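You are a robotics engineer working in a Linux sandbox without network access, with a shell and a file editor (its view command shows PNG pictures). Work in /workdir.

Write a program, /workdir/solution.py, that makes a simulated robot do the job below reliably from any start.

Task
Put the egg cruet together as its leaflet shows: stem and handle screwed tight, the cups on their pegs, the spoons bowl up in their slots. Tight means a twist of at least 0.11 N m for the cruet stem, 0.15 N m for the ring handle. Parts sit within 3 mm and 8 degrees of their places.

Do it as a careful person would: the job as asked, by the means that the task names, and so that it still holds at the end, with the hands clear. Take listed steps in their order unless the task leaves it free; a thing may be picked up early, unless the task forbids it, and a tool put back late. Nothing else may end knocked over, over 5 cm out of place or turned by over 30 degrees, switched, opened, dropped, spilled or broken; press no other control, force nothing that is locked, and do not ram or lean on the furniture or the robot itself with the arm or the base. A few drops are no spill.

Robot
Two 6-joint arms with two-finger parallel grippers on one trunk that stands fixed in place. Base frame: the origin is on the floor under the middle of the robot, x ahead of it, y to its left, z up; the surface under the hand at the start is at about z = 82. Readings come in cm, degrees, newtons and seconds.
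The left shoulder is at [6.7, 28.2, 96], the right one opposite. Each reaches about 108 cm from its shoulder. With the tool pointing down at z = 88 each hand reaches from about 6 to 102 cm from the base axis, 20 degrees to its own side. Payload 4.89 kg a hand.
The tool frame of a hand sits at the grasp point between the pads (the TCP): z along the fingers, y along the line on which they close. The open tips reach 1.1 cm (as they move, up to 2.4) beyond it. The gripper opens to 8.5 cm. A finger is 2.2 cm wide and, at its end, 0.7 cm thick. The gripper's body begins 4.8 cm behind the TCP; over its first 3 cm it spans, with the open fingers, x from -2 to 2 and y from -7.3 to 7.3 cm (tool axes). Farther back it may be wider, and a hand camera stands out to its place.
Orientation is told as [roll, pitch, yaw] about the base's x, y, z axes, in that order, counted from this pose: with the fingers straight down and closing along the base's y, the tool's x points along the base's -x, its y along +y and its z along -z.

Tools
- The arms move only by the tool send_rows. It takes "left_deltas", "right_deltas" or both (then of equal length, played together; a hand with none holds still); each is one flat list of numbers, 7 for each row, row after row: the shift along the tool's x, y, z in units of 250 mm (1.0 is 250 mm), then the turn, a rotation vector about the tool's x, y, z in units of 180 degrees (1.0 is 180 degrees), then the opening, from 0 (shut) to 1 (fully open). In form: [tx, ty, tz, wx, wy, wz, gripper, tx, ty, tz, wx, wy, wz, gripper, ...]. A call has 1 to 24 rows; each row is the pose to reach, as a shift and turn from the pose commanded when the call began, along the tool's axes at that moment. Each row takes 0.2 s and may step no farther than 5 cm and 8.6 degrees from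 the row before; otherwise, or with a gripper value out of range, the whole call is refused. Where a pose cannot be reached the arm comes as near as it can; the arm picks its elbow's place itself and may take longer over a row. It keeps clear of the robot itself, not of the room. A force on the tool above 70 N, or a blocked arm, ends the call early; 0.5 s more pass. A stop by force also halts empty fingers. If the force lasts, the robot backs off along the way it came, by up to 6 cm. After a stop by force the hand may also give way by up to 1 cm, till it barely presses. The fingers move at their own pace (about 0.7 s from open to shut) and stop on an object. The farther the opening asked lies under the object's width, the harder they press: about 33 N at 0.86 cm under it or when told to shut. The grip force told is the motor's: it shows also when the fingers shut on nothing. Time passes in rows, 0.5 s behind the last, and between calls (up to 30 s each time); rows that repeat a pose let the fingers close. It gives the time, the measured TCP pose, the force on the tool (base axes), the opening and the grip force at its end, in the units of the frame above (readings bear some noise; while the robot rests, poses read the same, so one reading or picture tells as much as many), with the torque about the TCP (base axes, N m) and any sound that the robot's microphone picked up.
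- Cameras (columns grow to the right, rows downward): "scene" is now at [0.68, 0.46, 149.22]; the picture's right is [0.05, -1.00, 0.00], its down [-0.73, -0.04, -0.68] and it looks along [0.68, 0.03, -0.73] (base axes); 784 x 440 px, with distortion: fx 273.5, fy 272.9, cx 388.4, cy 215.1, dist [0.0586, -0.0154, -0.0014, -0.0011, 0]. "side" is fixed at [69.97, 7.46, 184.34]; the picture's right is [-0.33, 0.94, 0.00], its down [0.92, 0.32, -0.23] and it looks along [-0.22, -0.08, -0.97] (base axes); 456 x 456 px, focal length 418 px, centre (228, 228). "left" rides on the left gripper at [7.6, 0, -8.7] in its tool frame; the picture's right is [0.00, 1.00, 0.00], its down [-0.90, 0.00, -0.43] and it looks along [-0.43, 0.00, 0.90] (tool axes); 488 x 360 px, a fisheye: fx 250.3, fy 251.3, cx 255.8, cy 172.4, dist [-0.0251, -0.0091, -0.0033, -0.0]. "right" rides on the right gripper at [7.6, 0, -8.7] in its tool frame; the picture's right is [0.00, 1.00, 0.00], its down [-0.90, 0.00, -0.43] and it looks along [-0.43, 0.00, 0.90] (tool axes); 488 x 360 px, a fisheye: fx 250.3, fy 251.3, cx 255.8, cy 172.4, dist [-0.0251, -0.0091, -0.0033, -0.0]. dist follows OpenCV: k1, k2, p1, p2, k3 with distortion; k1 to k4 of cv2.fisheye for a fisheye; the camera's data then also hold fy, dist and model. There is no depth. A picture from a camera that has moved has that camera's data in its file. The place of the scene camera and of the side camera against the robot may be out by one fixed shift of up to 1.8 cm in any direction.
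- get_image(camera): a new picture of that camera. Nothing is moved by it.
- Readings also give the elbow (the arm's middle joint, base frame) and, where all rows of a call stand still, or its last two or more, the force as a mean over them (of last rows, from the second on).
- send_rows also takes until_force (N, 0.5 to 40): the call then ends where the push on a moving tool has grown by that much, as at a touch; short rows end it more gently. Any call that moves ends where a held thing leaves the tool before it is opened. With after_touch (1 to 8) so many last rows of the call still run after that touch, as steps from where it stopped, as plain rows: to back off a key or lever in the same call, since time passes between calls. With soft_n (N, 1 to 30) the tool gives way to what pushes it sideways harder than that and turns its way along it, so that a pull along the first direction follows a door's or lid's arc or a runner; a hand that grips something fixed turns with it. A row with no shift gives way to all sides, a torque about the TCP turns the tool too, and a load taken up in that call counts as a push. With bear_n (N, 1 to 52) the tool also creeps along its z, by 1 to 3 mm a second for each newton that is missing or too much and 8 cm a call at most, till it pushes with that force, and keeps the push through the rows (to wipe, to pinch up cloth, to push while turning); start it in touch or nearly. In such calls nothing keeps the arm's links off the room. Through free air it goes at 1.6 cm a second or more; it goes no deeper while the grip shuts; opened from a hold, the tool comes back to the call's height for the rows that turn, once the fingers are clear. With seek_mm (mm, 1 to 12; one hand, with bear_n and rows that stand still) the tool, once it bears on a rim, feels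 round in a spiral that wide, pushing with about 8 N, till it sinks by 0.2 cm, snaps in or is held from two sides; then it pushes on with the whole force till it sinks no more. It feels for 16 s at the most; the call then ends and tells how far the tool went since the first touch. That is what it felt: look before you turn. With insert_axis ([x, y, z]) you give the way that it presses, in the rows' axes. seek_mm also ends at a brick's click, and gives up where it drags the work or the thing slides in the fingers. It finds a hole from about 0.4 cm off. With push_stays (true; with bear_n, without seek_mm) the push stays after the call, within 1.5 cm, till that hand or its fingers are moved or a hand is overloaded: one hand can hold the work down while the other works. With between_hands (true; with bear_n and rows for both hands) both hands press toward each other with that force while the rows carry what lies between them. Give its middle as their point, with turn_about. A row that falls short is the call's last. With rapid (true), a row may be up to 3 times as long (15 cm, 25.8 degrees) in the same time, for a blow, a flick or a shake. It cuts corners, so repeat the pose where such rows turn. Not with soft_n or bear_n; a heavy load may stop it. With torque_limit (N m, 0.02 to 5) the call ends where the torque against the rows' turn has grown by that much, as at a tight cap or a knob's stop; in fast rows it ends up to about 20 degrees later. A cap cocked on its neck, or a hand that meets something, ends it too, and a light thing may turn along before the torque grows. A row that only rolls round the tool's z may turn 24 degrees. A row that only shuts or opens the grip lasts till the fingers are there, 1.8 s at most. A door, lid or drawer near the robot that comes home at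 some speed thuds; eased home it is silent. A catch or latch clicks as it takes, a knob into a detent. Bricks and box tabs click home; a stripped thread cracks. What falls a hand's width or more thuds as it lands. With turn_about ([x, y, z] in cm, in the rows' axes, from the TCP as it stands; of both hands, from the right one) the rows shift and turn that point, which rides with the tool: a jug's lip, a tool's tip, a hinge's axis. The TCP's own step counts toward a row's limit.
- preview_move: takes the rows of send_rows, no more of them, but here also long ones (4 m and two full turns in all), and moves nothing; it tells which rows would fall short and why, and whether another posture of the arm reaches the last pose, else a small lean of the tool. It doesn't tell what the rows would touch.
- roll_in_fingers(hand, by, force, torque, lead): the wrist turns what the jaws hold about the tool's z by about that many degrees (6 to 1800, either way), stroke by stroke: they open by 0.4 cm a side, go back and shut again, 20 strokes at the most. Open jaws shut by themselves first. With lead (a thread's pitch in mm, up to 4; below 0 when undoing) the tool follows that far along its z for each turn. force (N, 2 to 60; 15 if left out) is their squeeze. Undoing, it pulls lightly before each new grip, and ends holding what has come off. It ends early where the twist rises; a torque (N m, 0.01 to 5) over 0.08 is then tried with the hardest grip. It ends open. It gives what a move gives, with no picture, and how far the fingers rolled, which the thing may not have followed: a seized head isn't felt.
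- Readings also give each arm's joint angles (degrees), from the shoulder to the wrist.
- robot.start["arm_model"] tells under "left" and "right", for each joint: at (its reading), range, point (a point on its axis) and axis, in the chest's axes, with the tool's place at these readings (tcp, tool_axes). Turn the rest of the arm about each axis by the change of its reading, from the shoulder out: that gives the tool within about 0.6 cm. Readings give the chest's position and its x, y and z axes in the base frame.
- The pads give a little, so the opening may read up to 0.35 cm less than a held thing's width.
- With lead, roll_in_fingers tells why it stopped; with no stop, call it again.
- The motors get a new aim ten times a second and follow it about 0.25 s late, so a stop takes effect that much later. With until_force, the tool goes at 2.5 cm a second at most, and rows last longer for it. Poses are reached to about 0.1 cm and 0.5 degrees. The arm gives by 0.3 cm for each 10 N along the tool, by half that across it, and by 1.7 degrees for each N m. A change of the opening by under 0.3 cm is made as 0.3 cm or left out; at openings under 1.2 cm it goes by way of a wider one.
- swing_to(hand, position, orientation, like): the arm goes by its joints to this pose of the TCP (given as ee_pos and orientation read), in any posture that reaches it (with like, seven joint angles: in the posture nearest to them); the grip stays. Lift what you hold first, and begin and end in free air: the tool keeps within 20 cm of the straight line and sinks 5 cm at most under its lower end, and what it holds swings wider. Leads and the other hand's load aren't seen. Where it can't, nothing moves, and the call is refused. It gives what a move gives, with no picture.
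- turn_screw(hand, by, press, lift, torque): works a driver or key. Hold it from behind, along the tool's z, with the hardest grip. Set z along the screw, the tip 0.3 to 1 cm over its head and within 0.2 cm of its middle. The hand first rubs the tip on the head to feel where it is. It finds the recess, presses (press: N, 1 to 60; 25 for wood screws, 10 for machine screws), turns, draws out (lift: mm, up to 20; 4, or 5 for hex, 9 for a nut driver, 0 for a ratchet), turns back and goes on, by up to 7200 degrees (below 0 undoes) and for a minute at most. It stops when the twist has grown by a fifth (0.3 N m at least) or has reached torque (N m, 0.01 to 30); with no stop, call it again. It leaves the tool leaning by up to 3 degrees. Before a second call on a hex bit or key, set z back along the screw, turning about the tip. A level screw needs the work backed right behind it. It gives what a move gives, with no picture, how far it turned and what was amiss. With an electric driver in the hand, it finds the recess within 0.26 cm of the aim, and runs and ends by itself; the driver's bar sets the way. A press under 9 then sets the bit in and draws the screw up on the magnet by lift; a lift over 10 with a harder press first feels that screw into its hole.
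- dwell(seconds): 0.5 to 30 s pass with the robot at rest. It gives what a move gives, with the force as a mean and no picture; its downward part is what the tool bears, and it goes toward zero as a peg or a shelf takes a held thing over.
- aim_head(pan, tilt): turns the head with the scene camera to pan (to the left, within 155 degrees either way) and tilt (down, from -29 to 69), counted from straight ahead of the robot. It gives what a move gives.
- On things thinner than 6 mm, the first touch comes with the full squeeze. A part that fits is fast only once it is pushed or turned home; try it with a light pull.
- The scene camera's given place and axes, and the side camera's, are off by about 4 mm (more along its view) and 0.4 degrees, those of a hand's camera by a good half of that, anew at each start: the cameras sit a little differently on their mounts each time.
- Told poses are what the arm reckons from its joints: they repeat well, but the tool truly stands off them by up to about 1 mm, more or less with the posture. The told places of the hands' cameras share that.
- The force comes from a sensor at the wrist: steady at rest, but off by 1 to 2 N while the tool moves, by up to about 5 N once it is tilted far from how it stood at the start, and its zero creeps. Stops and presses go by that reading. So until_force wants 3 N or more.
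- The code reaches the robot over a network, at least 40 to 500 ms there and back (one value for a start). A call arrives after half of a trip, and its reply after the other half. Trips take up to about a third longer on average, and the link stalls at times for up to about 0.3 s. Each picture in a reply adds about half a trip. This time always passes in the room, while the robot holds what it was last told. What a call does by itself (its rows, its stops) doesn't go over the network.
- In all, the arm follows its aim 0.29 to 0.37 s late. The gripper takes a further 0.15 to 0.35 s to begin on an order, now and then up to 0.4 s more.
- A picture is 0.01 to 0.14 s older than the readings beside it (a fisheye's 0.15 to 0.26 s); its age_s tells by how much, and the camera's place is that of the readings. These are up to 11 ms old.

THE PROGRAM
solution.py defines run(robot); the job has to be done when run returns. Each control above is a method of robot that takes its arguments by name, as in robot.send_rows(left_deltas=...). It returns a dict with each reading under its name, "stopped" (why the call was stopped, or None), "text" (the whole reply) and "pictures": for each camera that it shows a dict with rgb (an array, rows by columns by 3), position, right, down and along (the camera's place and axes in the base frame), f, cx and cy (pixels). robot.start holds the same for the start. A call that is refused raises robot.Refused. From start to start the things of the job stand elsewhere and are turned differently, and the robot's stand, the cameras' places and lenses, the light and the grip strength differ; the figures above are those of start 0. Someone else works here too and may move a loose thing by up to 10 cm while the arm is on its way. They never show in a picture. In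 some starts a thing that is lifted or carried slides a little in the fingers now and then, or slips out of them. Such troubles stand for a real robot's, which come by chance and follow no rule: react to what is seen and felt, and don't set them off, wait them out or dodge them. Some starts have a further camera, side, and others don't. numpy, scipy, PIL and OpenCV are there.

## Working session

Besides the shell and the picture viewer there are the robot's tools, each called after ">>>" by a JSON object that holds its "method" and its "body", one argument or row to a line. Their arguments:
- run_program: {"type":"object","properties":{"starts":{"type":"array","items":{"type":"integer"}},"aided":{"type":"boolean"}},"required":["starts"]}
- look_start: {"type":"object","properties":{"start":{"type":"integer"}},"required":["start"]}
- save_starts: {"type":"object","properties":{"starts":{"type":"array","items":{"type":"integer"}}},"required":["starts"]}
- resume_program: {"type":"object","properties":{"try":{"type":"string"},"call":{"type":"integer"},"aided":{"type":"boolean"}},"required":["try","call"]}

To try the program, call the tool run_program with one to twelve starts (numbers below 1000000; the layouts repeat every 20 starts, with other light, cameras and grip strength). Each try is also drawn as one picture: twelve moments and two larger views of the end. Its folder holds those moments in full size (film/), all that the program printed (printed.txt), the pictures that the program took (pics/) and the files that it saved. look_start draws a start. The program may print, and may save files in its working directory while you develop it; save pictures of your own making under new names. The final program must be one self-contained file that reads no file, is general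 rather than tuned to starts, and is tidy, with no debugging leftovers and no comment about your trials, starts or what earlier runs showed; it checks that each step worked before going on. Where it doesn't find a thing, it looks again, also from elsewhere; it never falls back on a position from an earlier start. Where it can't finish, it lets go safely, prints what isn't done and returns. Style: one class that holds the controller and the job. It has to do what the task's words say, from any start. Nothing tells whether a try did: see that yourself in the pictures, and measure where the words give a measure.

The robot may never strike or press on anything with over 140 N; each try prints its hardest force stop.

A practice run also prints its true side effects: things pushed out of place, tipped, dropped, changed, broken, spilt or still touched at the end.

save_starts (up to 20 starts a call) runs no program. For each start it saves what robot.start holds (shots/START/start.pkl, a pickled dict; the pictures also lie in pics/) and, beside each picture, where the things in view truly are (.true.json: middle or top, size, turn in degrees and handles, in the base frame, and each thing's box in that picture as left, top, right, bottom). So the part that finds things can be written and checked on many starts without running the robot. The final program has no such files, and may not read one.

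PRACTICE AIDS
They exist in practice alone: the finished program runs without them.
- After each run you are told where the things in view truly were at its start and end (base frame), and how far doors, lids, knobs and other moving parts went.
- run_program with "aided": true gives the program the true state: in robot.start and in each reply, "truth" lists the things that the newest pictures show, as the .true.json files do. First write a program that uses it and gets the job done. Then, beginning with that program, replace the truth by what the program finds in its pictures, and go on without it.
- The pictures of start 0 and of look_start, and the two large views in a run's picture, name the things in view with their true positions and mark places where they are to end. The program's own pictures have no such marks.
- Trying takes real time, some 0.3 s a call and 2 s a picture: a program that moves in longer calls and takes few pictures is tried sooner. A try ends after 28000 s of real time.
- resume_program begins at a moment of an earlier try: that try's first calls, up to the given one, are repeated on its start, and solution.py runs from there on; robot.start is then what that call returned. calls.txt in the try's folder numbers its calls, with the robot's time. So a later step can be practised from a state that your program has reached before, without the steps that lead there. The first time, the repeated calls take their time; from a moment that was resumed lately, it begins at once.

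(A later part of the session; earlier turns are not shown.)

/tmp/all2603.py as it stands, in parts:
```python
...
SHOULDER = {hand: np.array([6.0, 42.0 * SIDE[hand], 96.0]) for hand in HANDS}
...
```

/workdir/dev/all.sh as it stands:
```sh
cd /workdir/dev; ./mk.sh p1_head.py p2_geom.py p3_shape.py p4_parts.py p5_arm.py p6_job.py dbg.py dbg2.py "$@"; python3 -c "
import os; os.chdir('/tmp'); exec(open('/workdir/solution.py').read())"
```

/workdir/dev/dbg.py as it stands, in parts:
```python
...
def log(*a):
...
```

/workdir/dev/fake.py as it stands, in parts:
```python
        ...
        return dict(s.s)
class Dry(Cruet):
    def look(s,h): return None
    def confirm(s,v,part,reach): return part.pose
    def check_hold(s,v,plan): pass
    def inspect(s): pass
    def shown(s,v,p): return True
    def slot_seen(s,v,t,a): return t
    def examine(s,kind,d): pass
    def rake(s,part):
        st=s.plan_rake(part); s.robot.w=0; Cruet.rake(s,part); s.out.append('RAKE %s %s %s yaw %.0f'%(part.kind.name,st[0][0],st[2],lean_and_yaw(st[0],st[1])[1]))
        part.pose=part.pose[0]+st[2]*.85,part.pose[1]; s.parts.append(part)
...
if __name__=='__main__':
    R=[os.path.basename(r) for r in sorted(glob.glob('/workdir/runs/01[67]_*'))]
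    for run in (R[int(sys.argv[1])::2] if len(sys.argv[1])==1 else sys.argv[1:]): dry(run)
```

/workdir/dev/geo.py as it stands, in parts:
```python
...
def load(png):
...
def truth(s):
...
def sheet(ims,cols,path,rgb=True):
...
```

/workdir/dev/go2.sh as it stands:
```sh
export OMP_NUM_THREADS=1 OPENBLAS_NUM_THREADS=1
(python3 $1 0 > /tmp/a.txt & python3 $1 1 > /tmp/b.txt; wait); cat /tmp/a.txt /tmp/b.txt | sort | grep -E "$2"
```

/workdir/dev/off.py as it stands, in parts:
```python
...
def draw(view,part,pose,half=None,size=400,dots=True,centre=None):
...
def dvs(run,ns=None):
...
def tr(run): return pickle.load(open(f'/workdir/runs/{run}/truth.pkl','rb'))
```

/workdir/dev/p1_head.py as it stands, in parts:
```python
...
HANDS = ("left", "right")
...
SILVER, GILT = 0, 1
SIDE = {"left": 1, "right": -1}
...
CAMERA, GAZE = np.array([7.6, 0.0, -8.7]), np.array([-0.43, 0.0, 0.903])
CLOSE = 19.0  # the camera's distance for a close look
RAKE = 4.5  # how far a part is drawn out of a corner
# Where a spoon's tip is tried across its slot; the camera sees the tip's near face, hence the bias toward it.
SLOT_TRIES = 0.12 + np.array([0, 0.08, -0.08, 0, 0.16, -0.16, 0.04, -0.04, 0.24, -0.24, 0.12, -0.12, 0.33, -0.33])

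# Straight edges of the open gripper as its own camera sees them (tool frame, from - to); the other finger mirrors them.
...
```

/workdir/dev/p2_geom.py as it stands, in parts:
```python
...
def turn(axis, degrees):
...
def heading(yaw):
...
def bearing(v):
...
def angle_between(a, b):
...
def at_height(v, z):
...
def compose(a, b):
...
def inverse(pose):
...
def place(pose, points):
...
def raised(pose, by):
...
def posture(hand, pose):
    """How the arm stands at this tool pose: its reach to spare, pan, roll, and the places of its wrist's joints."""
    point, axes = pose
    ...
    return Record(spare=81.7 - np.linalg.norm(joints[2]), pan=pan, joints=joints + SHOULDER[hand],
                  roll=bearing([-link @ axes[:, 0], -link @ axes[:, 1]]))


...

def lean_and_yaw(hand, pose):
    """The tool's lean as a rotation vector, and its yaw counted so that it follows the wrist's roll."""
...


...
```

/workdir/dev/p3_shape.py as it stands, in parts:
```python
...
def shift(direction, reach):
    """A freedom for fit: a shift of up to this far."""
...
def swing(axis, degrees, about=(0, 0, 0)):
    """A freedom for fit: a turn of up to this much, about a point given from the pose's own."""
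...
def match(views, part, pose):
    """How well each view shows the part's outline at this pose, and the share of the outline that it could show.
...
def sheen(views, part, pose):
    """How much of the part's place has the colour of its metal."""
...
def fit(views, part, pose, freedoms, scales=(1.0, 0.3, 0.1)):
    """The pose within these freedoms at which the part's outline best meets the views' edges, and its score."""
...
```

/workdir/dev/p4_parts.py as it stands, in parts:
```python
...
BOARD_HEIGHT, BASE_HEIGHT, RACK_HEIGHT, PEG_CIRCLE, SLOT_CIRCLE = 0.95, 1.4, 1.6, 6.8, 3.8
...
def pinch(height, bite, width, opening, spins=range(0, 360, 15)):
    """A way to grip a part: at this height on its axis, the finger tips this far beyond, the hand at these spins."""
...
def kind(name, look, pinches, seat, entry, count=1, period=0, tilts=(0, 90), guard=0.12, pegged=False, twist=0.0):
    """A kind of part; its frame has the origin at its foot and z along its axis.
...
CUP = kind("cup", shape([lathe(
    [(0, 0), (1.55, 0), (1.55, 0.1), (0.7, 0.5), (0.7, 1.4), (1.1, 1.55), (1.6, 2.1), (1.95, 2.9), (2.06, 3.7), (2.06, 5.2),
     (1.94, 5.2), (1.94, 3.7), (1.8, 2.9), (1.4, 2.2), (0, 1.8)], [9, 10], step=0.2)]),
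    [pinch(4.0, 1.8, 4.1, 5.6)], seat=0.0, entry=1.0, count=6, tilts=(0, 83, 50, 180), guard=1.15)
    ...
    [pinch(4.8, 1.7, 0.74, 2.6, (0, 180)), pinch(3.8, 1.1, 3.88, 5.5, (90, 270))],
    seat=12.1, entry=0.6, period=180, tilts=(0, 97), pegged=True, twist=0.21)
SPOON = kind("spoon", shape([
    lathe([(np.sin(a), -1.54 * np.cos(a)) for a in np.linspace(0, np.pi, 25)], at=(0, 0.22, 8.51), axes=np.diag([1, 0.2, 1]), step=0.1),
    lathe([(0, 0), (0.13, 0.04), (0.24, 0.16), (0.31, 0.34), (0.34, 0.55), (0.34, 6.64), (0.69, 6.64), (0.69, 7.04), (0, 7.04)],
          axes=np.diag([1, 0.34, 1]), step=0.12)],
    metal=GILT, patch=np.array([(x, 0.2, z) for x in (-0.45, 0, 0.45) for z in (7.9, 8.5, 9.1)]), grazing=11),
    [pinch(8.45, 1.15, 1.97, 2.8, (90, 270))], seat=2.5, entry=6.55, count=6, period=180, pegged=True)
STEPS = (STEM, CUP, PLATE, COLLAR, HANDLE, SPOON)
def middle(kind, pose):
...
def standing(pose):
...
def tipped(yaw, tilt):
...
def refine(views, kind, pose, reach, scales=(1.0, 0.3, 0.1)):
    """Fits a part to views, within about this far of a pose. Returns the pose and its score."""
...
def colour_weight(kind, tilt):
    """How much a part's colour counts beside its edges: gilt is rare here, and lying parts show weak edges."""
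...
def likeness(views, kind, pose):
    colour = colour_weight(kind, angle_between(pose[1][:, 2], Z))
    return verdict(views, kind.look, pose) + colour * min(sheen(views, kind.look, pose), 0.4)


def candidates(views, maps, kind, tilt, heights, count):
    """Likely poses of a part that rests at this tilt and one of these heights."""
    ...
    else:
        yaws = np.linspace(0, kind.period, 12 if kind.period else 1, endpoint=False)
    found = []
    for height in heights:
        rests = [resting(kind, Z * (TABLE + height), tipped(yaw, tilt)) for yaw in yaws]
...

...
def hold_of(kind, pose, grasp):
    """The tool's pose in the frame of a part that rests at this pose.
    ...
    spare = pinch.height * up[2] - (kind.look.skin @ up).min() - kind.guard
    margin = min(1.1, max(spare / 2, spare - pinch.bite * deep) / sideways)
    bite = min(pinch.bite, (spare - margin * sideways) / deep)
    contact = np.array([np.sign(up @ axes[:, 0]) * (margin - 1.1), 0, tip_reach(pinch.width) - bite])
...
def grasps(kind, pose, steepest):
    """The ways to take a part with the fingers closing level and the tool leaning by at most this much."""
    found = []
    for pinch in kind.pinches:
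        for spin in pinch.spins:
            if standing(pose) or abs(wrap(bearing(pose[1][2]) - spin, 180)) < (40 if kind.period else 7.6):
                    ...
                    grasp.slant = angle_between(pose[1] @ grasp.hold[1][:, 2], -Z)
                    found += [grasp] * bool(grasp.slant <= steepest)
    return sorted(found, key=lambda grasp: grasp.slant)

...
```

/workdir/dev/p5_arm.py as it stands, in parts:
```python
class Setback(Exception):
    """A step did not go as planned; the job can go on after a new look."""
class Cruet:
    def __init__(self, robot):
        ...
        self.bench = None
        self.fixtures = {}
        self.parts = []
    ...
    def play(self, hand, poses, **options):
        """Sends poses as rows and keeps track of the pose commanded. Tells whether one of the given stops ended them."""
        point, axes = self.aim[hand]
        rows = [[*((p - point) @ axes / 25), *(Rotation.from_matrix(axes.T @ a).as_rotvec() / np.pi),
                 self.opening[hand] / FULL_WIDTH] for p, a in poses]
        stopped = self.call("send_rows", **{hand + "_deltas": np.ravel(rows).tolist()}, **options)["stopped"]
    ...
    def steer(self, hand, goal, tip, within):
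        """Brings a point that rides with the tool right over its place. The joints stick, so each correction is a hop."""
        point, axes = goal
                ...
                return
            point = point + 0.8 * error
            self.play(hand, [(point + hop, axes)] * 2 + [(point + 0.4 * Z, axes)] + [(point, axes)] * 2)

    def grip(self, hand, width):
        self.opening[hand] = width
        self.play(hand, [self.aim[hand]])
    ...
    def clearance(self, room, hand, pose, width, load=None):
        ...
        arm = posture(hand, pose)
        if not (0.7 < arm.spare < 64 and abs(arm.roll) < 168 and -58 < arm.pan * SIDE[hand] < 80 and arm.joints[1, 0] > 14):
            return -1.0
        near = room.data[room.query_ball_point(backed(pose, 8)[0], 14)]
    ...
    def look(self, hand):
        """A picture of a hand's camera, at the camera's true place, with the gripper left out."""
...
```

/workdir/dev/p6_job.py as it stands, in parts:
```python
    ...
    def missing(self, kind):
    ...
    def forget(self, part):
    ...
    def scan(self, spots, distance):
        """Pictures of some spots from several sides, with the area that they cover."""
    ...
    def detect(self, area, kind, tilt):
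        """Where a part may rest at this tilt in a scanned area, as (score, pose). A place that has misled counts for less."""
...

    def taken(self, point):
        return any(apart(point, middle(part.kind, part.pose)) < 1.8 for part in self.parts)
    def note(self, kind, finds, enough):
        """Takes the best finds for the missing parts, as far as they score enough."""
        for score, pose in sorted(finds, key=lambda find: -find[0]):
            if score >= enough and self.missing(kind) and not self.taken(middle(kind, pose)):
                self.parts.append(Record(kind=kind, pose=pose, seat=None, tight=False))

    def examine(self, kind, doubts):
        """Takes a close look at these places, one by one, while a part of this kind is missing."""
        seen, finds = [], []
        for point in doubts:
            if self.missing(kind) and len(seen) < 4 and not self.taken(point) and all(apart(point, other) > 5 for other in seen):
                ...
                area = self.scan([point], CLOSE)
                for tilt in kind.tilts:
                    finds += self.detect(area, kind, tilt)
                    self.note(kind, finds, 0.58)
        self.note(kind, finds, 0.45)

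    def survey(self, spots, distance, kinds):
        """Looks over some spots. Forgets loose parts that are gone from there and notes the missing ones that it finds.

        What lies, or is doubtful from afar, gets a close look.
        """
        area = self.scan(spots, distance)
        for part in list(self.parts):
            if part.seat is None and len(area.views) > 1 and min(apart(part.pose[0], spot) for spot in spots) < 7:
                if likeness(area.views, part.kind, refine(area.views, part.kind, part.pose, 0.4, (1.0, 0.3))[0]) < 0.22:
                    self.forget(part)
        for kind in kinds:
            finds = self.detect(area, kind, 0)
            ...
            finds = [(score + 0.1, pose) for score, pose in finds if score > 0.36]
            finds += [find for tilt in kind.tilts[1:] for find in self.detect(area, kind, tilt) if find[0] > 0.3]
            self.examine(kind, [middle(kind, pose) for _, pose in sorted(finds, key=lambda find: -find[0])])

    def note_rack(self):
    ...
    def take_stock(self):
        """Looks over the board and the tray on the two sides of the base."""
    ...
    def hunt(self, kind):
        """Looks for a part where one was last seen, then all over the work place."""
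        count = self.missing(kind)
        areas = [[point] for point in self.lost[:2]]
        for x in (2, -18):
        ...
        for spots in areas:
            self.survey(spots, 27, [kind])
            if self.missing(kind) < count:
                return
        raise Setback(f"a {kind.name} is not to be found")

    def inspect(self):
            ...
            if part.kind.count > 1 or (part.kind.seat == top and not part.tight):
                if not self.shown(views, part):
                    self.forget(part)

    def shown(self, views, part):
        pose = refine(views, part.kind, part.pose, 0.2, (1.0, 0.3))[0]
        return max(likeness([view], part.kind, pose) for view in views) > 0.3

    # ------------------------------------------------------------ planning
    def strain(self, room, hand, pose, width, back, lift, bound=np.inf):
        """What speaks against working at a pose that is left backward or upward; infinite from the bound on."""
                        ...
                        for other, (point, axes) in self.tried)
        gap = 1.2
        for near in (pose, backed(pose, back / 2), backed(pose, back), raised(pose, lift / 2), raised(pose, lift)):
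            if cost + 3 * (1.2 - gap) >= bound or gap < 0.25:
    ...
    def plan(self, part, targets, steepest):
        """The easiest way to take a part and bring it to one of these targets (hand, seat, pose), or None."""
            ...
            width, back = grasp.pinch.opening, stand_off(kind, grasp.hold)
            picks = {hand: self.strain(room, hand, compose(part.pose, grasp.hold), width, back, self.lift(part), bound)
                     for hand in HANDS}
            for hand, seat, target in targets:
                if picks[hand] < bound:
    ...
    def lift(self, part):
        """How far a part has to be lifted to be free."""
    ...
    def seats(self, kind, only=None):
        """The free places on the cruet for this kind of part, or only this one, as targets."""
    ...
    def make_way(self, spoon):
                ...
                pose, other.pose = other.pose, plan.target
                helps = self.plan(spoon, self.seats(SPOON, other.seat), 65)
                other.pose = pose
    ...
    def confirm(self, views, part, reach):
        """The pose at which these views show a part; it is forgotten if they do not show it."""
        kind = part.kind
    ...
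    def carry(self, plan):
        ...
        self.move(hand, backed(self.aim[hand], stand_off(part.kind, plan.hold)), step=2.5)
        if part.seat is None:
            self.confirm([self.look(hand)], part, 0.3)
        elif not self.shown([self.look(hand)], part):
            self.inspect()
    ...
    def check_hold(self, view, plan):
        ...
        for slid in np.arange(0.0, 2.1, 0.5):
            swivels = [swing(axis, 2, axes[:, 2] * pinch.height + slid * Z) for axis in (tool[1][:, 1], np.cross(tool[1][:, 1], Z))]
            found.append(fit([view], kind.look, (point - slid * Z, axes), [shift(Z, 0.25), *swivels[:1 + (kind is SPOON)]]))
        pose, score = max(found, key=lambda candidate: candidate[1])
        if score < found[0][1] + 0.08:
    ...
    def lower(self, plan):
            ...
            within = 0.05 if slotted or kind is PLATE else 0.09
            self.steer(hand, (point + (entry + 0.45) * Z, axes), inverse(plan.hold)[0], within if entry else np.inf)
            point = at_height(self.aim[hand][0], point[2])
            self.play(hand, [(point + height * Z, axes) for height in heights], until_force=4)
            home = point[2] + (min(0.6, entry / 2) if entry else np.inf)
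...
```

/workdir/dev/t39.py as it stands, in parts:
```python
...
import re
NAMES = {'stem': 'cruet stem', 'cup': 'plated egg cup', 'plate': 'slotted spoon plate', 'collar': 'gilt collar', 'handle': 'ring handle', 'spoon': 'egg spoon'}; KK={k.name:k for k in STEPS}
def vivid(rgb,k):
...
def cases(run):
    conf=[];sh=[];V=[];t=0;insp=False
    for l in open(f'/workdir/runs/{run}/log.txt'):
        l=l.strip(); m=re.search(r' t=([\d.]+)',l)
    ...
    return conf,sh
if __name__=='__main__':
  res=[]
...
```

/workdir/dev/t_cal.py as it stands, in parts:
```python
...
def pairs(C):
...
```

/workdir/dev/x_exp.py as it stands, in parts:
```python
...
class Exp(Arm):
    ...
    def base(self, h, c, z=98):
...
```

```bash
cd /workdir/dev; cat > ed.py <<'EOF'
def ed(f,*pairs):
    s=open(f).read()
    for a,b in zip(pairs[::2],pairs[1::2]):
        assert s.count(a)==1,(s.count(a),a)
        s=s.replace(a,b)
    open(f,'w').write(s)
EOF
python3 - <<'EOF'
from ed import ed
ed('p1_head.py','''# Where a spoon's tip is tried across its slot; the camera sees the tip's near face, hence the bias toward it.
SLOT_TRIES = 0.12 + np.array([0, 0.08, -0.08, 0, 0.16, -0.16, 0.04, -0.04, 0.24, -0.24, 0.12, -0.12, 0.33, -0.33])
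''','''SLOT_TRIES = (0, 0.08, -0.08, 0, 0.16, -0.16, 0.04, -0.04, 0.24, -0.24, 0.12, -0.12, 0.33, -0.33, 0)  # across a slot
''')
ed('p2_geom.py','''    """How the arm stands at this tool pose: its reach to spare, pan, roll, and the places of its wrist's joints."""''',
'''    """How the arm stands at this tool pose: its reach to spare and pan, and its wrist's bend, roll and joints' places."""''',
'''                  roll=bearing([-link @ axes[:, 0], -link @ axes[:, 1]]))
''','''                  bend=angle_between(axes[:, 2], across), roll=bearing([-link @ axes[:, 0], -link @ axes[:, 1]]))
''')
ed('p4_parts.py','''period=180, tilts=(0, 97), pegged=True, twist=0.21)''','''period=180, tilts=(0, 97), guard=-0.08, pegged=True, twist=0.21)''',
'''count=6, period=180, pegged=True)''','''count=6, period=180, guard=-0.08, pegged=True)''',
'''    colour = colour_weight(kind, angle_between(pose[1][:, 2], Z))
''','''    colour = colour_weight(kind, angle_between(pose[1][:, 2], Z)) * (1.0 if standing(pose) else 0.5)
''',
'''    margin = min(1.1, max(spare / 2, spare - pinch.bite * deep) / sideways)
''','''    share = max(0.15, sideways / (sideways + 1.5 * deep))
    margin = min(1.1, max(share * spare, spare - pinch.bite * deep) / sideways)
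''',
'''    """The ways to take a part with the fingers closing level and the tool leaning by at most this much."""''',
'''    """The ways to take a part with the fingers closing level and the tool leaning by at most this much.

    A spoon has to be held so that the camera sees its tip past its bowl.
    """''',
'''                    found += [grasp] * bool(grasp.slant <= steepest)
''','''                    grasp.cost = 0.1 * max(0.0, 25 - angle_between(place(grasp.hold, CAMERA), Z)) * (kind is SPOON)
                    found += [grasp] * bool(grasp.slant <= steepest and grasp.cost < 1.1)
''')
ed('p5_arm.py','''        if not (0.7 < arm.spare < 64 and abs(arm.roll) < 168 and -58 < arm.pan * SIDE[hand] < 80 and arm.joints[1, 0] > 14):
''','''        if not (0.4 < arm.spare < 64 and -58 < arm.pan * SIDE[hand] < 80 and arm.joints[1, 0] > 14
                and 23 < arm.bend < 157 and abs(arm.roll) < 174.5):
''')
ed('p6_job.py',
'''        """Takes a close look at these places, one by one, while a part of this kind is missing."""
        seen, finds = [], []
''','''        """Takes a close look at these places, one by one, while a part of this kind is missing. Returns the weak finds."""
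        seen, weak = [], []
''',
'''                for tilt in kind.tilts:
                    finds += self.detect(area, kind, tilt)
                    self.note(kind, finds, 0.58)
        self.note(kind, finds, 0.45)
''','''                while self.note(kind, finds := self.likeliest(area, kind), 0.55):
                    pass
                weak += finds
        self.note(kind, weak, 0.47)
        return weak
''',
'''        """Takes the best finds for the missing parts, as far as they score enough."""
''','''        """Takes the best finds for the missing parts, as far as they score enough. Tells whether there was one."""
        count = len(self.parts)
''',
'''                self.parts.append(Record(kind=kind, pose=pose, seat=None, tight=False))
''','''                self.parts.append(Record(kind=kind, pose=pose, seat=None, tight=False))
        return len(self.parts) > count
''',
'''    def taken(self, point):''','''    def likeliest(self, area, kind):
        """The best find in an area, as a list of one or none."""
        finds = []
        for tilt in kind.tilts:
            finds = sorted(finds + self.detect(area, kind, tilt), key=lambda find: -find[0])[:1]
            if finds and finds[0][0] > 0.62:
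                break
        return finds

    def taken(self, point):''',
'''        What lies, or is doubtful from afar, gets a close look.
''','''        What lies, or is doubtful from afar, gets a close look. Returns the weak finds of the last kind.
''',
'''        area = self.scan(spots, distance)
        for part in list''','''        area, weak = self.scan(spots, distance), []
        for part in list''',
'''for find in self.detect(area, kind, tilt) if find[0] > 0.3]
            self.examine(kind, [middle(kind, pose) for _, pose in sorted(finds, key=lambda find: -find[0])])
''','''for find in self.detect(area, kind, tilt) if find[0] > 0.28]
            weak = self.examine(kind, [middle(kind, pose) for _, pose in sorted(finds, key=lambda find: -find[0])])
        return weak
''',
'''        """Looks for a part where one was last seen, then all over the work place."""
        count = self.missing(kind)
''','''        """Looks for a part where one was last seen, then all over the work place; in the end a weak find has to do."""
        count, weak = self.missing(kind), []
''',
'''            self.survey(spots, 27, [kind])
            if self.missing(kind) < count:
                return
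        raise Setback(f"a {kind.name} is not to be found")
''','''            weak += self.survey(spots, 27, [kind])
            if self.missing(kind) < count:
                return
        if not self.note(kind, sorted(weak, key=lambda find: -find[0])[:1], 0.36):
            raise Setback(f"a {kind.name} is not to be found")
''',
'''                if not self.shown(views, part):
                    self.forget(part)

    def shown(self, views, part):
        pose = refine(views, part.kind, part.pose, 0.2, (1.0, 0.3))[0]
        return max(likeness([view], part.kind, pose) for view in views) > 0.3
''','''                if not (shown(views, part) or shown(self.scan([middle(part.kind, part.pose)], CLOSE).views, part)):
                    self.forget(part)
''',
'''        elif not self.shown([self.look(hand)], part):''','''        elif not shown([self.look(hand)], part):''',
'''        gap = 1.2
        for near''','''        gap = 1.2 if abs(arm.roll) < 170 else 0.0
        for near''',
'''            picks = {hand: self.strain(room, hand, compose(part.pose, grasp.hold), width, back, self.lift(part), bound)
                     for hand in HANDS}
''','''            pick = compose(part.pose, grasp.hold)
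            picks = {hand: grasp.cost + self.strain(room, hand, pick, width, back, self.lift(part), bound) for hand in HANDS}
''',
'''self.seats(SPOON, other.seat), 65)''','''self.seats(SPOON, other.seat), 32 if standing(spoon.pose) else 65)''',
'''        """The pose at which these views show a part; it is forgotten if they do not show it."""''','''        """The pose at which these views show a part; a loose one is forgotten if they do not show it."""''',
'''            self.forget(part)
            raise Setback(f"the {kind.name} is not where it was")''','''            if part.seat is None:
                self.forget(part)
            raise Setback(f"the {kind.name} is not where it was")''',
'''            swivels = [swing(axis, 2, axes[:, 2] * pinch.height + slid * Z) for axis in (tool[1][:, 1], np.cross(tool[1][:, 1], Z))]
            found.append(fit([view], kind.look, (point - slid * Z, axes), [shift(Z, 0.25), *swivels[:1 + (kind is SPOON)]]))
''','''            swivels = [swing(axis, angle, axes[:, 2] * pinch.height + slid * Z) for axis, angle in play]
            found.append(fit([view], kind.look, (point - slid * Z, axes), [shift(Z, 0.25), *swivels]))
''',
'''        found = []
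        for slid''','''        play = [(tool[1][:, 1], 4), (np.cross(tool[1][:, 1], Z), 8)] if kind is SPOON else [(tool[1][:, 1], 2)]
        found = []
        for slid''')
ed('p4_parts.py','''def candidates(views''','''def shown(views, part):
    """Whether one of the views shows a part at its pose, a gilt one also by its colour."""
    pose = refine(views, part.kind, part.pose, 0.2, (1.0, 0.3))[0] if views else None
    return any(likeness([view], part.kind, pose) > (0.48 if part.kind.look.metal == GILT else 0.3) for view in views)


def candidates(views''')
ed('fake.py','    def shown(s,v,p): return True\n','','class Dry(Cruet):','shown=lambda v,p:True\nclass Dry(Cruet):',"01[67]_*","01[679]_*")
EOF
python3 --version; time bash go2.sh fake.py .
```

```text
Python 3.13.15
100 423s cpu 11 Sl|co l 10/10 c7|ha* l 35/60 c14|Sl|sp l 0/0 c6|sp r 0/0 c7|R c7|L c7|L c7|sp l 0/0 c8
101 466s cpu 12 Sr|cu* r 33/50 c10|cu* r 33/50 c10|co r 10/10 c6|ha* l 55/40 c15|Sr|sp r 0/0 c6|R c7|R c7|sp r 0/0 c7|R c8|L c8
102 419s cpu 11 Sr|cu* r 32/50 c11|Sr|sp r 0/0 c6|R c7|sp l 0/0 c7|L c7|R c8|sp l 0/0 c9
103 192s cpu 23 Sr|cu* r 32/50 c10|RAKE cup r [-1.2 -4.3  0. ] yaw -6|!!no way to take the cup
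104 478s cpu 29 Sl|cu r 10/10 c5|co r 30/30 c11|RAKE handle l [-3.2 -3.2  0. ] yaw -7|RAKE handle l [-4.3 -1.2  0. ] yaw -7|RAKE handle l [-4.3  1.2  0. ] yaw -7|ha* l 39/60 c16|Sl|sp l 0/0 c6|sp r 0/0 c7|sp r 0/0 c7|R c7|L c8|sp l 0/0 c9
105 451s cpu 24 Sl|co r 20/20 c8|RAKE handle l [-2.2  3.9  0. ] yaw 28|ha* r 17/70 c19|Sr|sp r 0/0 c6|R c7|L c7|L c7|R c8|L c9
106 455s cpu 13 Sl|cu* r 33/50 c11|ha* l 57/40 c16|Sl|sp l 0/0 c6|sp r 0/0 c7|R c7|R c7|L c8|sp l 0/0 c9
108 447s cpu 14 Sr|cu* r 43/40 c11|co r 10/10 c5|ha* l 50/40 c12|Sl|sp l 0/0 c6|sp r 0/0 c7|sp r 0/0 c7|R c7|L c8|sp l 0/0 c8
109 424s cpu 14 Sl|cu* r 34/50 c11|Sr|sp r 0/0 c6|L c7|L c7|sp l 0/0 c7|L c9|L c9
111 474s cpu 22 Sl|cu_ r 23/13 c4|cu* r 43/40 c10|cu* r 33/50 c11|co r 30/30 c10|Sr|sp r 0/0 c6|R c7|L c7|L c7|R c8|sp l 0/0 c9
61 466s cpu 12 Sr|cu* r 32/50 c10|cu* r 32/50 c10|co r 10/10 c6|ha* l 57/40 c15|Sr|sp r 0/0 c6|R c7|R c7|sp r 0/0 c8|R c8|L c8
65 462s cpu 24 Sl|co r 20/20 c8|RAKE handle l [-2.2  3.9  0. ] yaw 28|RAKE handle l [-2.2  3.9  0. ] yaw -22|ha* r 18/70 c16|Sr|sp r 0/0 c6|sp l 0/0 c7|L c7|L c7|R c8|sp l 0/0 c9
66 454s cpu 13 Sl|cu* r 33/50 c11|ha* l 56/40 c15|Sl|sp l 0/0 c6|sp r 0/0 c7|R c7|R c7|L c8|sp l 0/0 c9
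67 541s cpu 19 Sr|cu* r 33/50 c11|RAKE collar l [-4.5  0.   0. ] yaw 1|co l 10/10 c6|RAKE handle l [-4.3 -1.2  0. ] yaw 1|ha* l 56/40 c15|Sr|sp l 0/0 c7|L c7|sp r 20/20 c10|sp r 30/30 c13|sp> r 0/0 c9|sp r 30/30 c13|sp> r 0/0 c9|sp l 0/0 c7
68 449s cpu 13 Sr|cu* r 44/40 c11|co r 10/10 c5|ha* l 50/40 c12|Sl|sp l 0/0 c6|sp r 0/0 c7|sp r 0/0 c7|R c7|L c8|sp l 0/0 c8
71 472s cpu 19 Sl|cu_ r 21/13 c4|cu* r 43/40 c10|cu* r 33/50 c11|co r 30/30 c10|Sr|sp r 0/0 c6|sp l 0/0 c7|L c7|L c8|R c8|sp l 0/0 c9
73 471s cpu 18 Sl|cu* r 32/50 c11|RAKE handle l [-3.9 -2.3  0. ] yaw -1|ha* l 58/40 c14|Sl|sp l 0/0 c6|sp r 0/0 c7|R c7|R c8|L c8|sp l 0/0 c9
75 483s cpu 12 Sr|cu* r 31/50 c11|cu r 10/10 c5|co l 10/10 c5|Sr|L c7|L c8|sp r 30/30 c13|sp> r 10/10 c8|L c8|sp> r 0/0 c10|L c8|!!no way to take the spoon
78 461s cpu 15 Sr|cu* r 42/40 c10|co r 20/20 c6|RAKE handle l [-3.2 -3.2  0. ] yaw -2|ha* l 56/40 c16|Sr|sp r 0/0 c6|R c7|R c7|sp r 0/0 c7|R c8|sp l 0/0 c7
80 421s cpu 12 Sl|co l 10/10 c7|ha* l 36/60 c14|Sl|sp l 0/0 c6|sp r 0/0 c7|R c7|R c7|L c8|sp l 0/0 c8
82 421s cpu 11 Sr|cu* r 32/50 c11|Sr|sp r 0/0 c6|R c7|R c7|L c8|R c8|sp l 0/0 c9
83 503s cpu 21 Sr|cu* r 31/50 c10|cu_ r 12/7 c4|cu* r 43/40 c10|co r 10/10 c5|RAKE handle r [-4.3  1.2  0. ] yaw 44|ha* l 57/40 c14|Sr|sp r 0/0 c6|R c7|R c7|sp r 0/0 c8|R c8|sp r 0/0 c8
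84 481s cpu 27 Sl|co r 30/30 c11|RAKE handle l [-3.2 -3.2  0. ] yaw -7|RAKE handle l [-4.3 -1.2  0. ] yaw -7|RAKE handle l [-4.3  1.2  0. ] yaw -7|ha* l 57/40 c14|Sl|sp l 0/0 c6|sp r 0/0 c7|R c7|R c7|L c8|sp l 0/0 c9
89 425s cpu 12 Sl|cu* r 33/50 c11|Sr|sp r 0/0 c6|L c7|L c7|sp l 0/0 c7|L c9|L c9
90 421s cpu 10 Sr|cu* r 33/50 c10|co r 30/30 c9|Sr|sp r 0/0 c6|R c7|R c7|sp r 0/0 c7|R c8|sp l 0/0 c7
92 408s cpu 11 Sl|ha* l 37/60 c17|Sl|sp l 0/0 c6|L c7|L c7|L c7|L c9|sp l 0/0 c9
94 648s cpu 28 Sr|cu r 10/10 c5|co* r 40/40 c14|RAKE handle l [0.  4.5 0. ] yaw -5|RAKE handle l [-4.3  1.2  0. ] yaw -5|RAKE handle l [-3.2  3.2  0. ] yaw -5|ha* l 28/70 c20|Sr|sp l 0/0 c7|L c7|sp> r 10/10 c7|L c8|sp> r 0/0 c8|L c8|sp> r 10/10 c8|L c8|sp> r 0/0 c10|sp l 0/0 c7
96 475s cpu 21 Sr|co r 10/10 c6|RAKE handle r [1.2 4.3 0. ] yaw 46|RAKE handle l [-3.9  2.2  0. ] yaw -29|RAKE handle l [-3.9  2.2  0. ] yaw -29|ha* r 38/60 c15|Sr|sp r 0/0 c6|R c7|R c7|sp r 0/0 c7|R c8|sp l 0/0 c7
97 403s cpu 10 Sl|Sr|sp r 0/0 c6|R c7|L c7|L c7|sp l 0/0 c9|sp r 30/30 c13
99 471s cpu 35 Sl|RAKE handle l [-4.5  0.   0. ] yaw 6|RAKE handle l [-4.5  0.   0. ] yaw 6|RAKE handle l [-3.2  3.2  0. ] yaw 6|ha* l 27/70 c21|Sl|sp l 0/0 c6|L c7|L c7|L c7|L c9|sp l 0/0 c9
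real	4m42.099s
user	8m29.731s
sys	0m4.758s
```

```bash
cd /workdir/dev; cat > t42.py <<'EOF'
from fake import *
for run in ('016_start75','017_start94','016_start67'):
    S=pickle.load(open(f'/workdir/runs/{run}/stock.pkl','rb')); base=S['base']['right']; print(run,base[0],bearing(base[1][:,0]))
    for seat in range(6):
        out=heading(60*seat+30); T=compose(base,(SPOON.seat*Z+out*SLOT_CIRCLE,turn(Z,bearing(out)-90))); row=[]
        for hand in HANDS:
          for spin in (90,270):
            for lean in (-20,-10,0,10,20):
                g=Record(pinch=SPOON.pinches[0],spin=spin,lean=lean); put=compose(T,hold_of(SPOON,T,g)); a=posture(hand,raised(put,8.75)); row.append('%.1f'%a.spare)
            row.append('r%.0f|'%a.roll)
        print(seat,'%4.0f'%bearing(base[1]@out),' '.join(row))
EOF
python3 t42.py
```

```text
016_start75 [80.4 -7.2 83.4] 32.265012092530384
0   62 -2.4 -2.5 -2.7 -2.9 -3.0 r90| -3.0 -2.9 -2.7 -2.5 -2.4 r-102| -6.7 -3.1 0.7 4.6 8.5 r47| 8.5 4.6 0.7 -3.1 -6.7 r-141|
1  122 8.8 4.5 0.2 -4.1 -8.2 r150| -8.2 -4.1 0.2 4.5 8.8 r-36| 5.0 4.4 3.9 3.4 2.9 r111| 2.9 3.4 3.9 4.4 5.0 r-82|
2 -178 7.5 3.7 -0.2 -4.0 -7.8 r-156| -7.8 -4.0 -0.2 3.7 7.5 r30| 15.6 11.2 6.8 2.4 -1.9 r168| -1.9 2.4 6.8 11.2 15.6 r-15|
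3 -118 -4.5 -4.0 -3.4 -2.8 -2.2 r-96| -2.2 -2.8 -3.4 -4.0 -4.5 r95| 13.7 10.0 6.3 2.7 -0.8 r-138| -0.8 2.7 6.3 10.0 13.7 r52|
4  -58 -14.8 -10.6 -6.3 -1.9 2.4 r-33| 2.4 -1.9 -6.3 -10.6 -14.8 r153| 1.2 2.1 3.0 4.0 4.9 r-76| 4.9 4.0 3.0 2.1 1.2 r116|
5    2 -13.9 -9.9 -5.9 -1.9 1.9 r27| 1.9 -1.9 -5.9 -9.9 -13.9 r-157| -8.5 -4.2 0.3 4.8 9.2 r-13| 9.2 4.8 0.3 -4.2 -8.5 r169|
017_start94 [78.3 -7.2 83.4] 24.871628909263336
0   55 -2.3 -1.9 -1.6 -1.2 -0.7 r83| -0.7 -1.2 -1.6 -1.9 -2.3 r-109| -6.0 -1.9 2.2 6.4 10.6 r39| 10.6 6.4 2.2 -1.9 -6.0 r-148|
1  115 9.6 5.6 1.6 -2.4 -6.2 r144| -6.2 -2.4 1.6 5.6 9.6 r-44| 4.9 5.0 5.2 5.3 5.5 r103| 5.5 5.3 5.2 5.0 4.9 r-90|
2  175 9.9 5.8 1.6 -2.5 -6.6 r-162| -6.6 -2.5 1.6 5.8 9.9 r22| 16.4 12.4 8.2 4.1 0.2 r161| 0.2 4.1 8.2 12.4 16.4 r-24|
3 -125 -1.5 -1.5 -1.4 -1.4 -1.4 r-104| -1.4 -1.4 -1.4 -1.5 -1.5 r88| 16.5 12.4 8.3 4.3 0.4 r-145| 0.4 4.3 8.3 12.4 16.5 r44|
4  -65 -12.6 -8.6 -4.5 -0.3 3.7 r-40| 3.7 -0.3 -4.5 -8.6 -12.6 r147| 4.7 5.0 5.3 5.5 5.9 r-84| 5.9 5.5 5.3 5.0 4.7 r109|
5   -5 -13.0 -8.8 -4.5 -0.3 3.9 r20| 3.9 -0.3 -4.5 -8.8 -13.0 r-163| -6.1 -2.0 2.3 6.5 10.6 r-21| 10.6 6.5 2.3 -2.0 -6.1 r163|
016_start67 [77.3 -8.3 83.4] 31.06191502068938
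0   61 -0.5 -0.7 -0.9 -1.1 -1.3 r91| -1.3 -1.1 -0.9 -0.7 -0.5 r-102| -3.9 -0.2 3.7 7.6 11.6 r47| 11.6 7.6 3.7 -0.2 -3.9 r-142|
1  121 10.6 6.3 2.0 -2.3 -6.4 r151| -6.4 -2.3 2.0 6.3 10.6 r-36| 7.6 7.2 6.8 6.4 6.1 r110| 6.1 6.4 6.8 7.2 7.6 r-83|
2 -179 9.2 5.5 1.6 -2.3 -6.0 r-155| -6.0 -2.3 1.6 5.5 9.2 r30| 18.4 14.1 9.7 5.3 1.1 r167| 1.1 5.3 9.7 14.1 18.4 r-16|
3 -119 -2.9 -2.3 -1.7 -1.0 -0.4 r-96| -0.4 -1.0 -1.7 -2.3 -2.9 r96| 16.9 13.1 9.3 5.7 2.1 r-139| 2.1 5.7 9.3 13.1 16.9 r51|
4  -59 -13.1 -8.8 -4.5 -0.1 4.3 r-33| 4.3 -0.1 -4.5 -8.8 -13.1 r153| 4.4 5.3 6.1 7.0 7.8 r-77| 7.8 7.0 6.1 5.3 4.4 r115|
5    1 -12.0 -8.1 -4.1 -0.1 3.7 r28| 3.7 -0.1 -4.1 -8.1 -12.0 r-157| -5.4 -1.1 3.4 7.8 12.2 r-14| 12.2 7.8 3.4 -1.1 -5.4 r168|
```

```bash
cd /workdir/dev; python3 - <<'EOF'
from ed import ed
ed('p2_geom.py','''def lean_and_yaw(hand, pose):''','''def eased(hand, pose, pivot):
    """The pose, leaned toward the shoulder about a point that rides with the tool, where the arm is nearly stretched."""
    point = place(pose, pivot)
    lean = turn(np.cross(Z, SHOULDER[hand] - point), np.clip(2.0 * (1.0 - posture(hand, pose).spare), 0, 8))
    return point + lean @ (pose[0] - point), lean @ pose[1]


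def lean_and_yaw(hand, pose):''')
ed('p5_arm.py','''        point, axes = self.aim[hand]
        rows =''','''        point, axes = self.aim[hand]
        poses = [eased(hand, pose, inverse(self.held.hold)[0] if self.held else 2 * Z) for pose in poses]
        rows =''',
'(0.4 < arm.spare','(-0.5 < arm.spare',
'''        """Brings a point that rides with the tool right over its place. The joints stick, so each correction is a hop."""''',
'''        """Brings a point that rides with the tool right over its place. Returns where the TCP was sent for that.

        The joints stick, so each correction is a hop.
        """''',
'''                return
            point = point + 0.8 * error
            self.play(hand, [(point + hop, axes)] * 2 + [(point + 0.4 * Z, axes)] + [(point, axes)] * 2)
''','''                break
            point = point + 0.8 * error
            self.play(hand, [(point + hop, axes)] * 2 + [(point + 0.4 * Z, axes)] + [(point, axes)] * 2)
        return point
''')
ed('p6_job.py','''            self.steer(hand, (point + (entry + 0.45) * Z, axes), inverse(plan.hold)[0], within if entry else np.inf)
            point = at_height(self.aim[hand][0], point[2])
''','''            over = self.steer(hand, (point + (entry + 0.45) * Z, axes), inverse(plan.hold)[0], within if entry else np.inf)
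            point = at_height(over, point[2])
''')
EOF
cat > t43.py <<'EOF'
from fake import *
S=pickle.load(open('/workdir/runs/019_start103/stock.pkl','rb'))
for n,p in S['parts']:
    if n=='cup': print(n,place(inverse(S['bench']),middle(CUP,p)),p[1][:,2])
for t in pickle.load(open('/workdir/runs/019_start103/truth.pkl','rb')):
    if 'cup' in t['name']: print(place(inverse(S['bench']),np.array(t['centre'])),t['tilt'],t['yaw'])
EOF
python3 t43.py; export OMP_NUM_THREADS=1; (python3 fake.py 016_start75 017_start97 & python3 fake.py 017_start94 016_start67; wait)
```

```text
cup [ -2.7 -38.2   2.5] [0. 0. 1.]
cup [ -1.7 -30.1   3.7] [0. 0. 1.]
cup [ -2.2 -23.4   3.7] [0. 0. 1.]
cup [  4.  -23.3   3.4] [0. 0. 1.]
cup [ -7.8 -18.    1.8] [-1.   0.2  0.1]
cup [ 11.3 -16.9   2.7] [-0.7 -0.7  0.1]
[  9.  -16.9   1.9] 82 -71.0
[  3.9 -23.2   3.6] 0 -94.0
[ -1.6 -30.1   3.6] 0 -60.0
[ -7.7 -18.    1.9] 82 -76.0
[ -2.  -23.4   3.6] 0 -94.0
[ -2.8 -38.1   2.6] 0 158.0
75 537s cpu 15 Sr|cu* r 31/50 c11|cu r 10/10 c5|co l 10/10 c5|Sr|sp l 0/0 c7|L c8|sp r 30/30 c13|sp> r 10/10 c8|L c8|sp> r 0/0 c10|L c8|sp> r 0/0 c12|L c8
97 403s cpu 12 Sl|Sr|sp r 0/0 c6|R c7|L c7|L c7|sp l 0/0 c9|sp r 20/20 c11
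94 611s cpu 33 Sr|cu r 10/10 c5|co* r 40/40 c14|RAKE handle l [0.  4.5 0. ] yaw -5|RAKE handle l [-4.3  1.2  0. ] yaw -5|RAKE handle l [-3.2  3.2  0. ] yaw -5|ha* l 28/70 c20|Sr|sp l 0/0 c7|L c7|sp r 30/30 c14|sp> r 10/10 c8|L c8|sp> r 0/0 c8|L c8|sp> r 0/0 c9|sp l 0/0 c7
67 519s cpu 22 Sr|cu* r 33/50 c11|RAKE collar l [-4.5  0.   0. ] yaw 1|co l 10/10 c6|RAKE handle l [-4.3 -1.2  0. ] yaw 1|ha* l 56/40 c15|Sr|sp l 0/0 c7|L c7|sp r 20/20 c10|sp l 20/20 c11|sp r 30/30 c14|sp> r 0/0 c8|sp l 20/20 c11
```

```bash
cd /workdir/dev; cat > replay.py <<'EOF'
"""take_stock on recorded views"""
from off import *
import re
for f in ('p5_arm.py','p6_job.py'): pass
exec(compile(open('p5_arm.py').read()+open('p6_job.py').read(),'p56','exec'))
NAMES = {'stem': 'cruet stem', 'cup': 'plated egg cup', 'plate': 'slotted spoon plate', 'collar': 'gilt collar', 'handle': 'ring handle', 'spoon': 'egg spoon'}
class Rep(Cruet):
    def __init__(s,run):
        S=pickle.load(open(f'/workdir/runs/{run}/stock.pkl','rb')); s.base,s.bench=S['base'],S['bench']; s.fixtures={'base':S['fixtures']['base']}; s.parts=[]; s.lost=[]; s.run=run; s.waste=[]
        ns=[]; on=False
        for l in open(f'/workdir/runs/{run}/log.txt'):
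            l=l.strip()
            if l.startswith('> take_stock'): on=True
            if l.startswith('> fetch'): break
            if on and l.startswith('. view'): ns.append(int(l.split()[2]))
        s.V=dvs(run,ns)
    def scan(s,spots,distance):
        def near(v,spot):
            d=(spot-v.position)@v.axes; return np.hypot(*d[:2])<(1.5 if distance>25 else 4.5) and (d[2]>28.5)==(distance>25)
        views=[v for v in s.V if any(near(v,p) for p in spots)]
        if distance<25: views=views[:3]; s.waste.append(len(views))
        return Record(views=views, centre=np.mean(spots, 0), half=np.ptp(spots, axis=0)[:2] / 2 + 0.5 * distance)
    def note(s,kind,finds,enough):
        n=len(s.parts); r=Cruet.note(s,kind,finds,enough)
        for p in s.parts[n:]: p.score=next(sc for sc,q in finds if q is p.pose)
        rest=[sc for sc,q in finds if not s.taken(middle(kind,q))]
        if enough==.53 and rest: s.nxt.append('%s%.2f'%(kind.name[:2],max(rest)))
        return r
def rep(run):
    c=Rep(run); c.nxt=[]; t=time.time(); c.take_stock(); T=(tr(run) or [])+[t for v in c.V for t in v.truth or []]; out=[]
    for p in c.parts:
        off=min([np.linalg.norm(t['centre']-middle(p.kind,p.pose)) for t in T if t['name']==NAMES[p.kind.name]],default=-1)
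        if not standing(p.pose) or off>.45 or p.score<.6: out.append('%s%s %.2f off %.2f'%(p.kind.name,'' if standing(p.pose) else '_',p.score,off))
    print(run[9:],'%.0fs'%(time.time()-t),'MISS' if len(c.parts)<16 else '',[k.name for k in STEPS if c.missing(k)] or '',c.waste,'|'.join(out),' '.join(x for x in c.nxt if float(x[2:])>.4),flush=True); return c
if __name__=='__main__':
    R=[os.path.basename(r) for r in sorted(glob.glob('/workdir/runs/01[679]_*'))]
    for run in (R[int(sys.argv[1])::2] if len(sys.argv[1])==1 else sys.argv[1:]): rep(run)
EOF
time bash go2.sh replay.py .
```

```text
100 19s   [3] handle_ 0.71 off 0.13 co0.41
101 42s   [3, 3] handle_ 0.73 off 0.10|cup_ 0.78 off 0.13|cup_ 0.70 off 0.20 
102 25s   [3] cup_ 0.68 off 0.17 
103 55s MISS ['cup'] [3, 3, 3] spoon 0.55 off 0.17|handle_ 0.66 off 0.09|cup_ 0.76 off 0.15 
104 20s   [3] spoon 0.55 off 0.12|handle_ 0.64 off 0.17 
105 20s   [3] handle_ 0.63 off 0.10 
106 41s   [3, 3] handle_ 0.71 off 0.14|cup_ 0.71 off 0.06 ha0.46
108 45s   [3, 0, 0, 0, 3] handle_ 0.51 off 0.46|cup_ 0.50 off 0.15 
109 27s   [3] cup_ 0.71 off 0.14 ha0.43
111 40s   [3, 3] cup_ 0.71 off 0.11|cup_ 0.67 off 0.12 co0.43
61 49s   [3, 3] handle_ 0.66 off 0.11|cup_ 0.63 off 0.13|cup_ 0.62 off 0.09 
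65 21s   [3] handle_ 0.58 off 0.08 
66 45s   [3, 3] handle_ 0.63 off 0.15|cup_ 0.61 off 0.10 
67 44s   [3, 3] handle_ 0.62 off 0.09|cup_ 0.56 off 0.22 ha0.42 co0.53
68 44s MISS ['cup'] [3, 3] handle_ 0.62 off 0.13 
71 45s   [3, 3] cup_ 0.56 off 0.14|cup_ 0.81 off 0.02 co0.53
73 40s   [0, 3, 3] handle_ 0.60 off 0.21|cup_ 0.64 off 0.09 co0.42
75 31s   [3] cup_ 0.60 off 0.17 
78 43s   [3, 3] handle_ 0.57 off 0.15|cup_ 0.61 off 0.04 
80 20s   [3] handle_ 0.74 off 0.10 co0.41
82 26s   [3] cup_ 0.66 off 0.07 ha0.51
83 60s   [3, 3, 3] handle_ 0.66 off 0.16|cup_ 0.60 off 0.15|cup_ 0.49 off 0.25 ha0.41
84 20s   [3, 0, 0] handle_ 0.53 off 0.21 
89 27s   [3] cup_ 0.67 off 0.13 ha0.44
90 40s MISS ['handle'] [0, 3, 0, 3] cup_ 0.69 off 0.09 co0.43
92 20s   [3] handle_ 0.73 off 0.11 
94 19s   [3] handle_ 0.71 off 0.09 co0.48
96 20s   [3] handle_ 0.72 off 0.13 co0.46
97 6s   []  ha0.41 co0.41
99 20s   [3] handle_ 0.60 off 0.14 ha0.45
real	8m42.981s
user	16m6.528s
sys	0m5.704s
```

```bash
cd /workdir/dev; cat > t44.py <<'EOF'
from replay import *
ims=[]
for run in ('019_start103','016_start83','019_start108','016_start68'):
    c=Rep(run); c.nxt=[]; T=[t for t in tr(run) if 'cup' in t['name'] and t['tilt']>20]; t=max(T,key=lambda t:t['centre'][0]); print(run,t['centre'],t['tilt'],t['yaw'],place(inverse(c.bench),np.array(t['centre'])))
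    area=c.scan([np.array(t['centre'])],19); V=area.views
    best=max((refine(V,CUP,(t['centre']-tipped(y,t['tilt'])@CUP.middle,tipped(y,t['tilt'])),.2) for y in range(0,360,10)),key=lambda r:r[1])
    print('  true fit',best[1],match(V,CUP.look,best[0]),sheen(V,CUP.look,best[0]))
    for tilt in CUP.tilts:
        f=sorted(c.detect(area,CUP,tilt),key=lambda f:-f[0]); print('  ',tilt,[(round(s,2),round(float(np.linalg.norm(middle(CUP,p)-t['centre'])),1)) for s,p in f if np.linalg.norm(middle(CUP,p)-t['centre'])<3][:4])
    ims+=[draw(v,CUP.look,best[0],size=250,half=60,dots=d) for v in V for d in (0,1)]
sheet(ims,6,'/workdir/v/a.png')
EOF
python3 t44.py
```

```text
019_start103 [70.0, -44.9, 83.9] 82 -71.0 [  9.03 -16.89   1.9 ]
  true fit 0.33227525292963384 (array([0.45, 0.25, 0.3 ]), array([1., 1., 1.], dtype=float32)) 0.28172064
   0 [(np.float32(0.32), 2.5), (np.float32(0.3), 2.2), (np.float32(0.3), 2.0), (np.float32(0.28), 2.7)]
   83 [(np.float32(0.4), 0.1), (np.float32(0.39), 0.1), (np.float32(0.36), 1.1), (np.float32(0.35), 1.1)]
   50 [(np.float32(0.39), 1.2), (np.float32(0.39), 1.1), (np.float32(0.36), 1.2), (np.float32(0.34), 2.1)]
   180 [(np.float32(0.31), 2.2), (np.float32(0.29), 1.8), (np.float32(0.29), 1.8), (np.float32(0.28), 2.3)]
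016_start83 [70.0, -44.9, 83.9] 82 -71.0 [  9.04 -16.88   1.9 ]
  true fit 0.40121490854863767 (array([0.29, 0.36, 0.55]), array([1., 1., 1.], dtype=float32)) 0.30900046
   0 [(np.float32(0.23), 1.0), (np.float32(0.22), 1.7), (np.float32(0.2), 2.5)]
   83 [(np.float32(0.49), 0.2), (np.float32(0.48), 0.2), (np.float32(0.34), 1.5), (np.float32(0.33), 2.5)]
   50 [(np.float32(0.37), 2.6), (np.float32(0.33), 1.1), (np.float32(0.31), 1.3), (np.float32(0.31), 2.4)]
   180 [(np.float32(0.3), 1.5), (np.float32(0.3), 1.4), (np.float32(0.28), 2.0), (np.float32(0.28), 2.4)]
019_start108 [63.7, -47.6, 83.9] 83 -178.0 [  1.68 -38.22   1.9 ]
  true fit 0.3658085605112353 (array([0.59, 0.23, 0.27]), array([1., 1., 1.], dtype=float32)) 0.23371512
   0 [(np.float32(0.17), 0.9)]
   83 [(np.float32(0.42), 0.2), (np.float32(0.42), 0.2), (np.float32(0.34), 0.2), (np.float32(0.32), 0.8)]
   50 [(np.float32(0.4), 2.9), (np.float32(0.39), 3.0), (np.float32(0.37), 2.3), (np.float32(0.37), 2.0)]
   180 [(np.float32(0.27), 2.9), (np.float32(0.21), 0.9), (np.float32(0.2), 2.2), (np.float32(0.2), 2.4)]
016_start68 [63.7, -47.6, 83.9] 83 -178.0 [  1.68 -38.19   1.9 ]
  true fit 0.3809948607125156 (array([0.35, 0.22, 0.58]), array([1., 1., 1.], dtype=float32)) 0.2494605
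   0 [(np.float32(0.24), 0.8), (np.float32(0.22), 1.9), (np.float32(0.21), 2.8), (np.float32(0.17), 2.1)]
   83 [(np.float32(0.44), 0.2), (np.float32(0.44), 0.2), (np.float32(0.32), 0.4), (np.float32(0.3), 0.7)]
   50 [(np.float32(0.39), 2.8), (np.float32(0.36), 3.0), (np.float32(0.32), 1.9), (np.float32(0.31), 2.9)]
   180 [(np.float32(0.22), 1.8), (np.float32(0.21), 2.2), (np.float32(0.21), 1.6), (np.float32(0.21), 0.9)]
```

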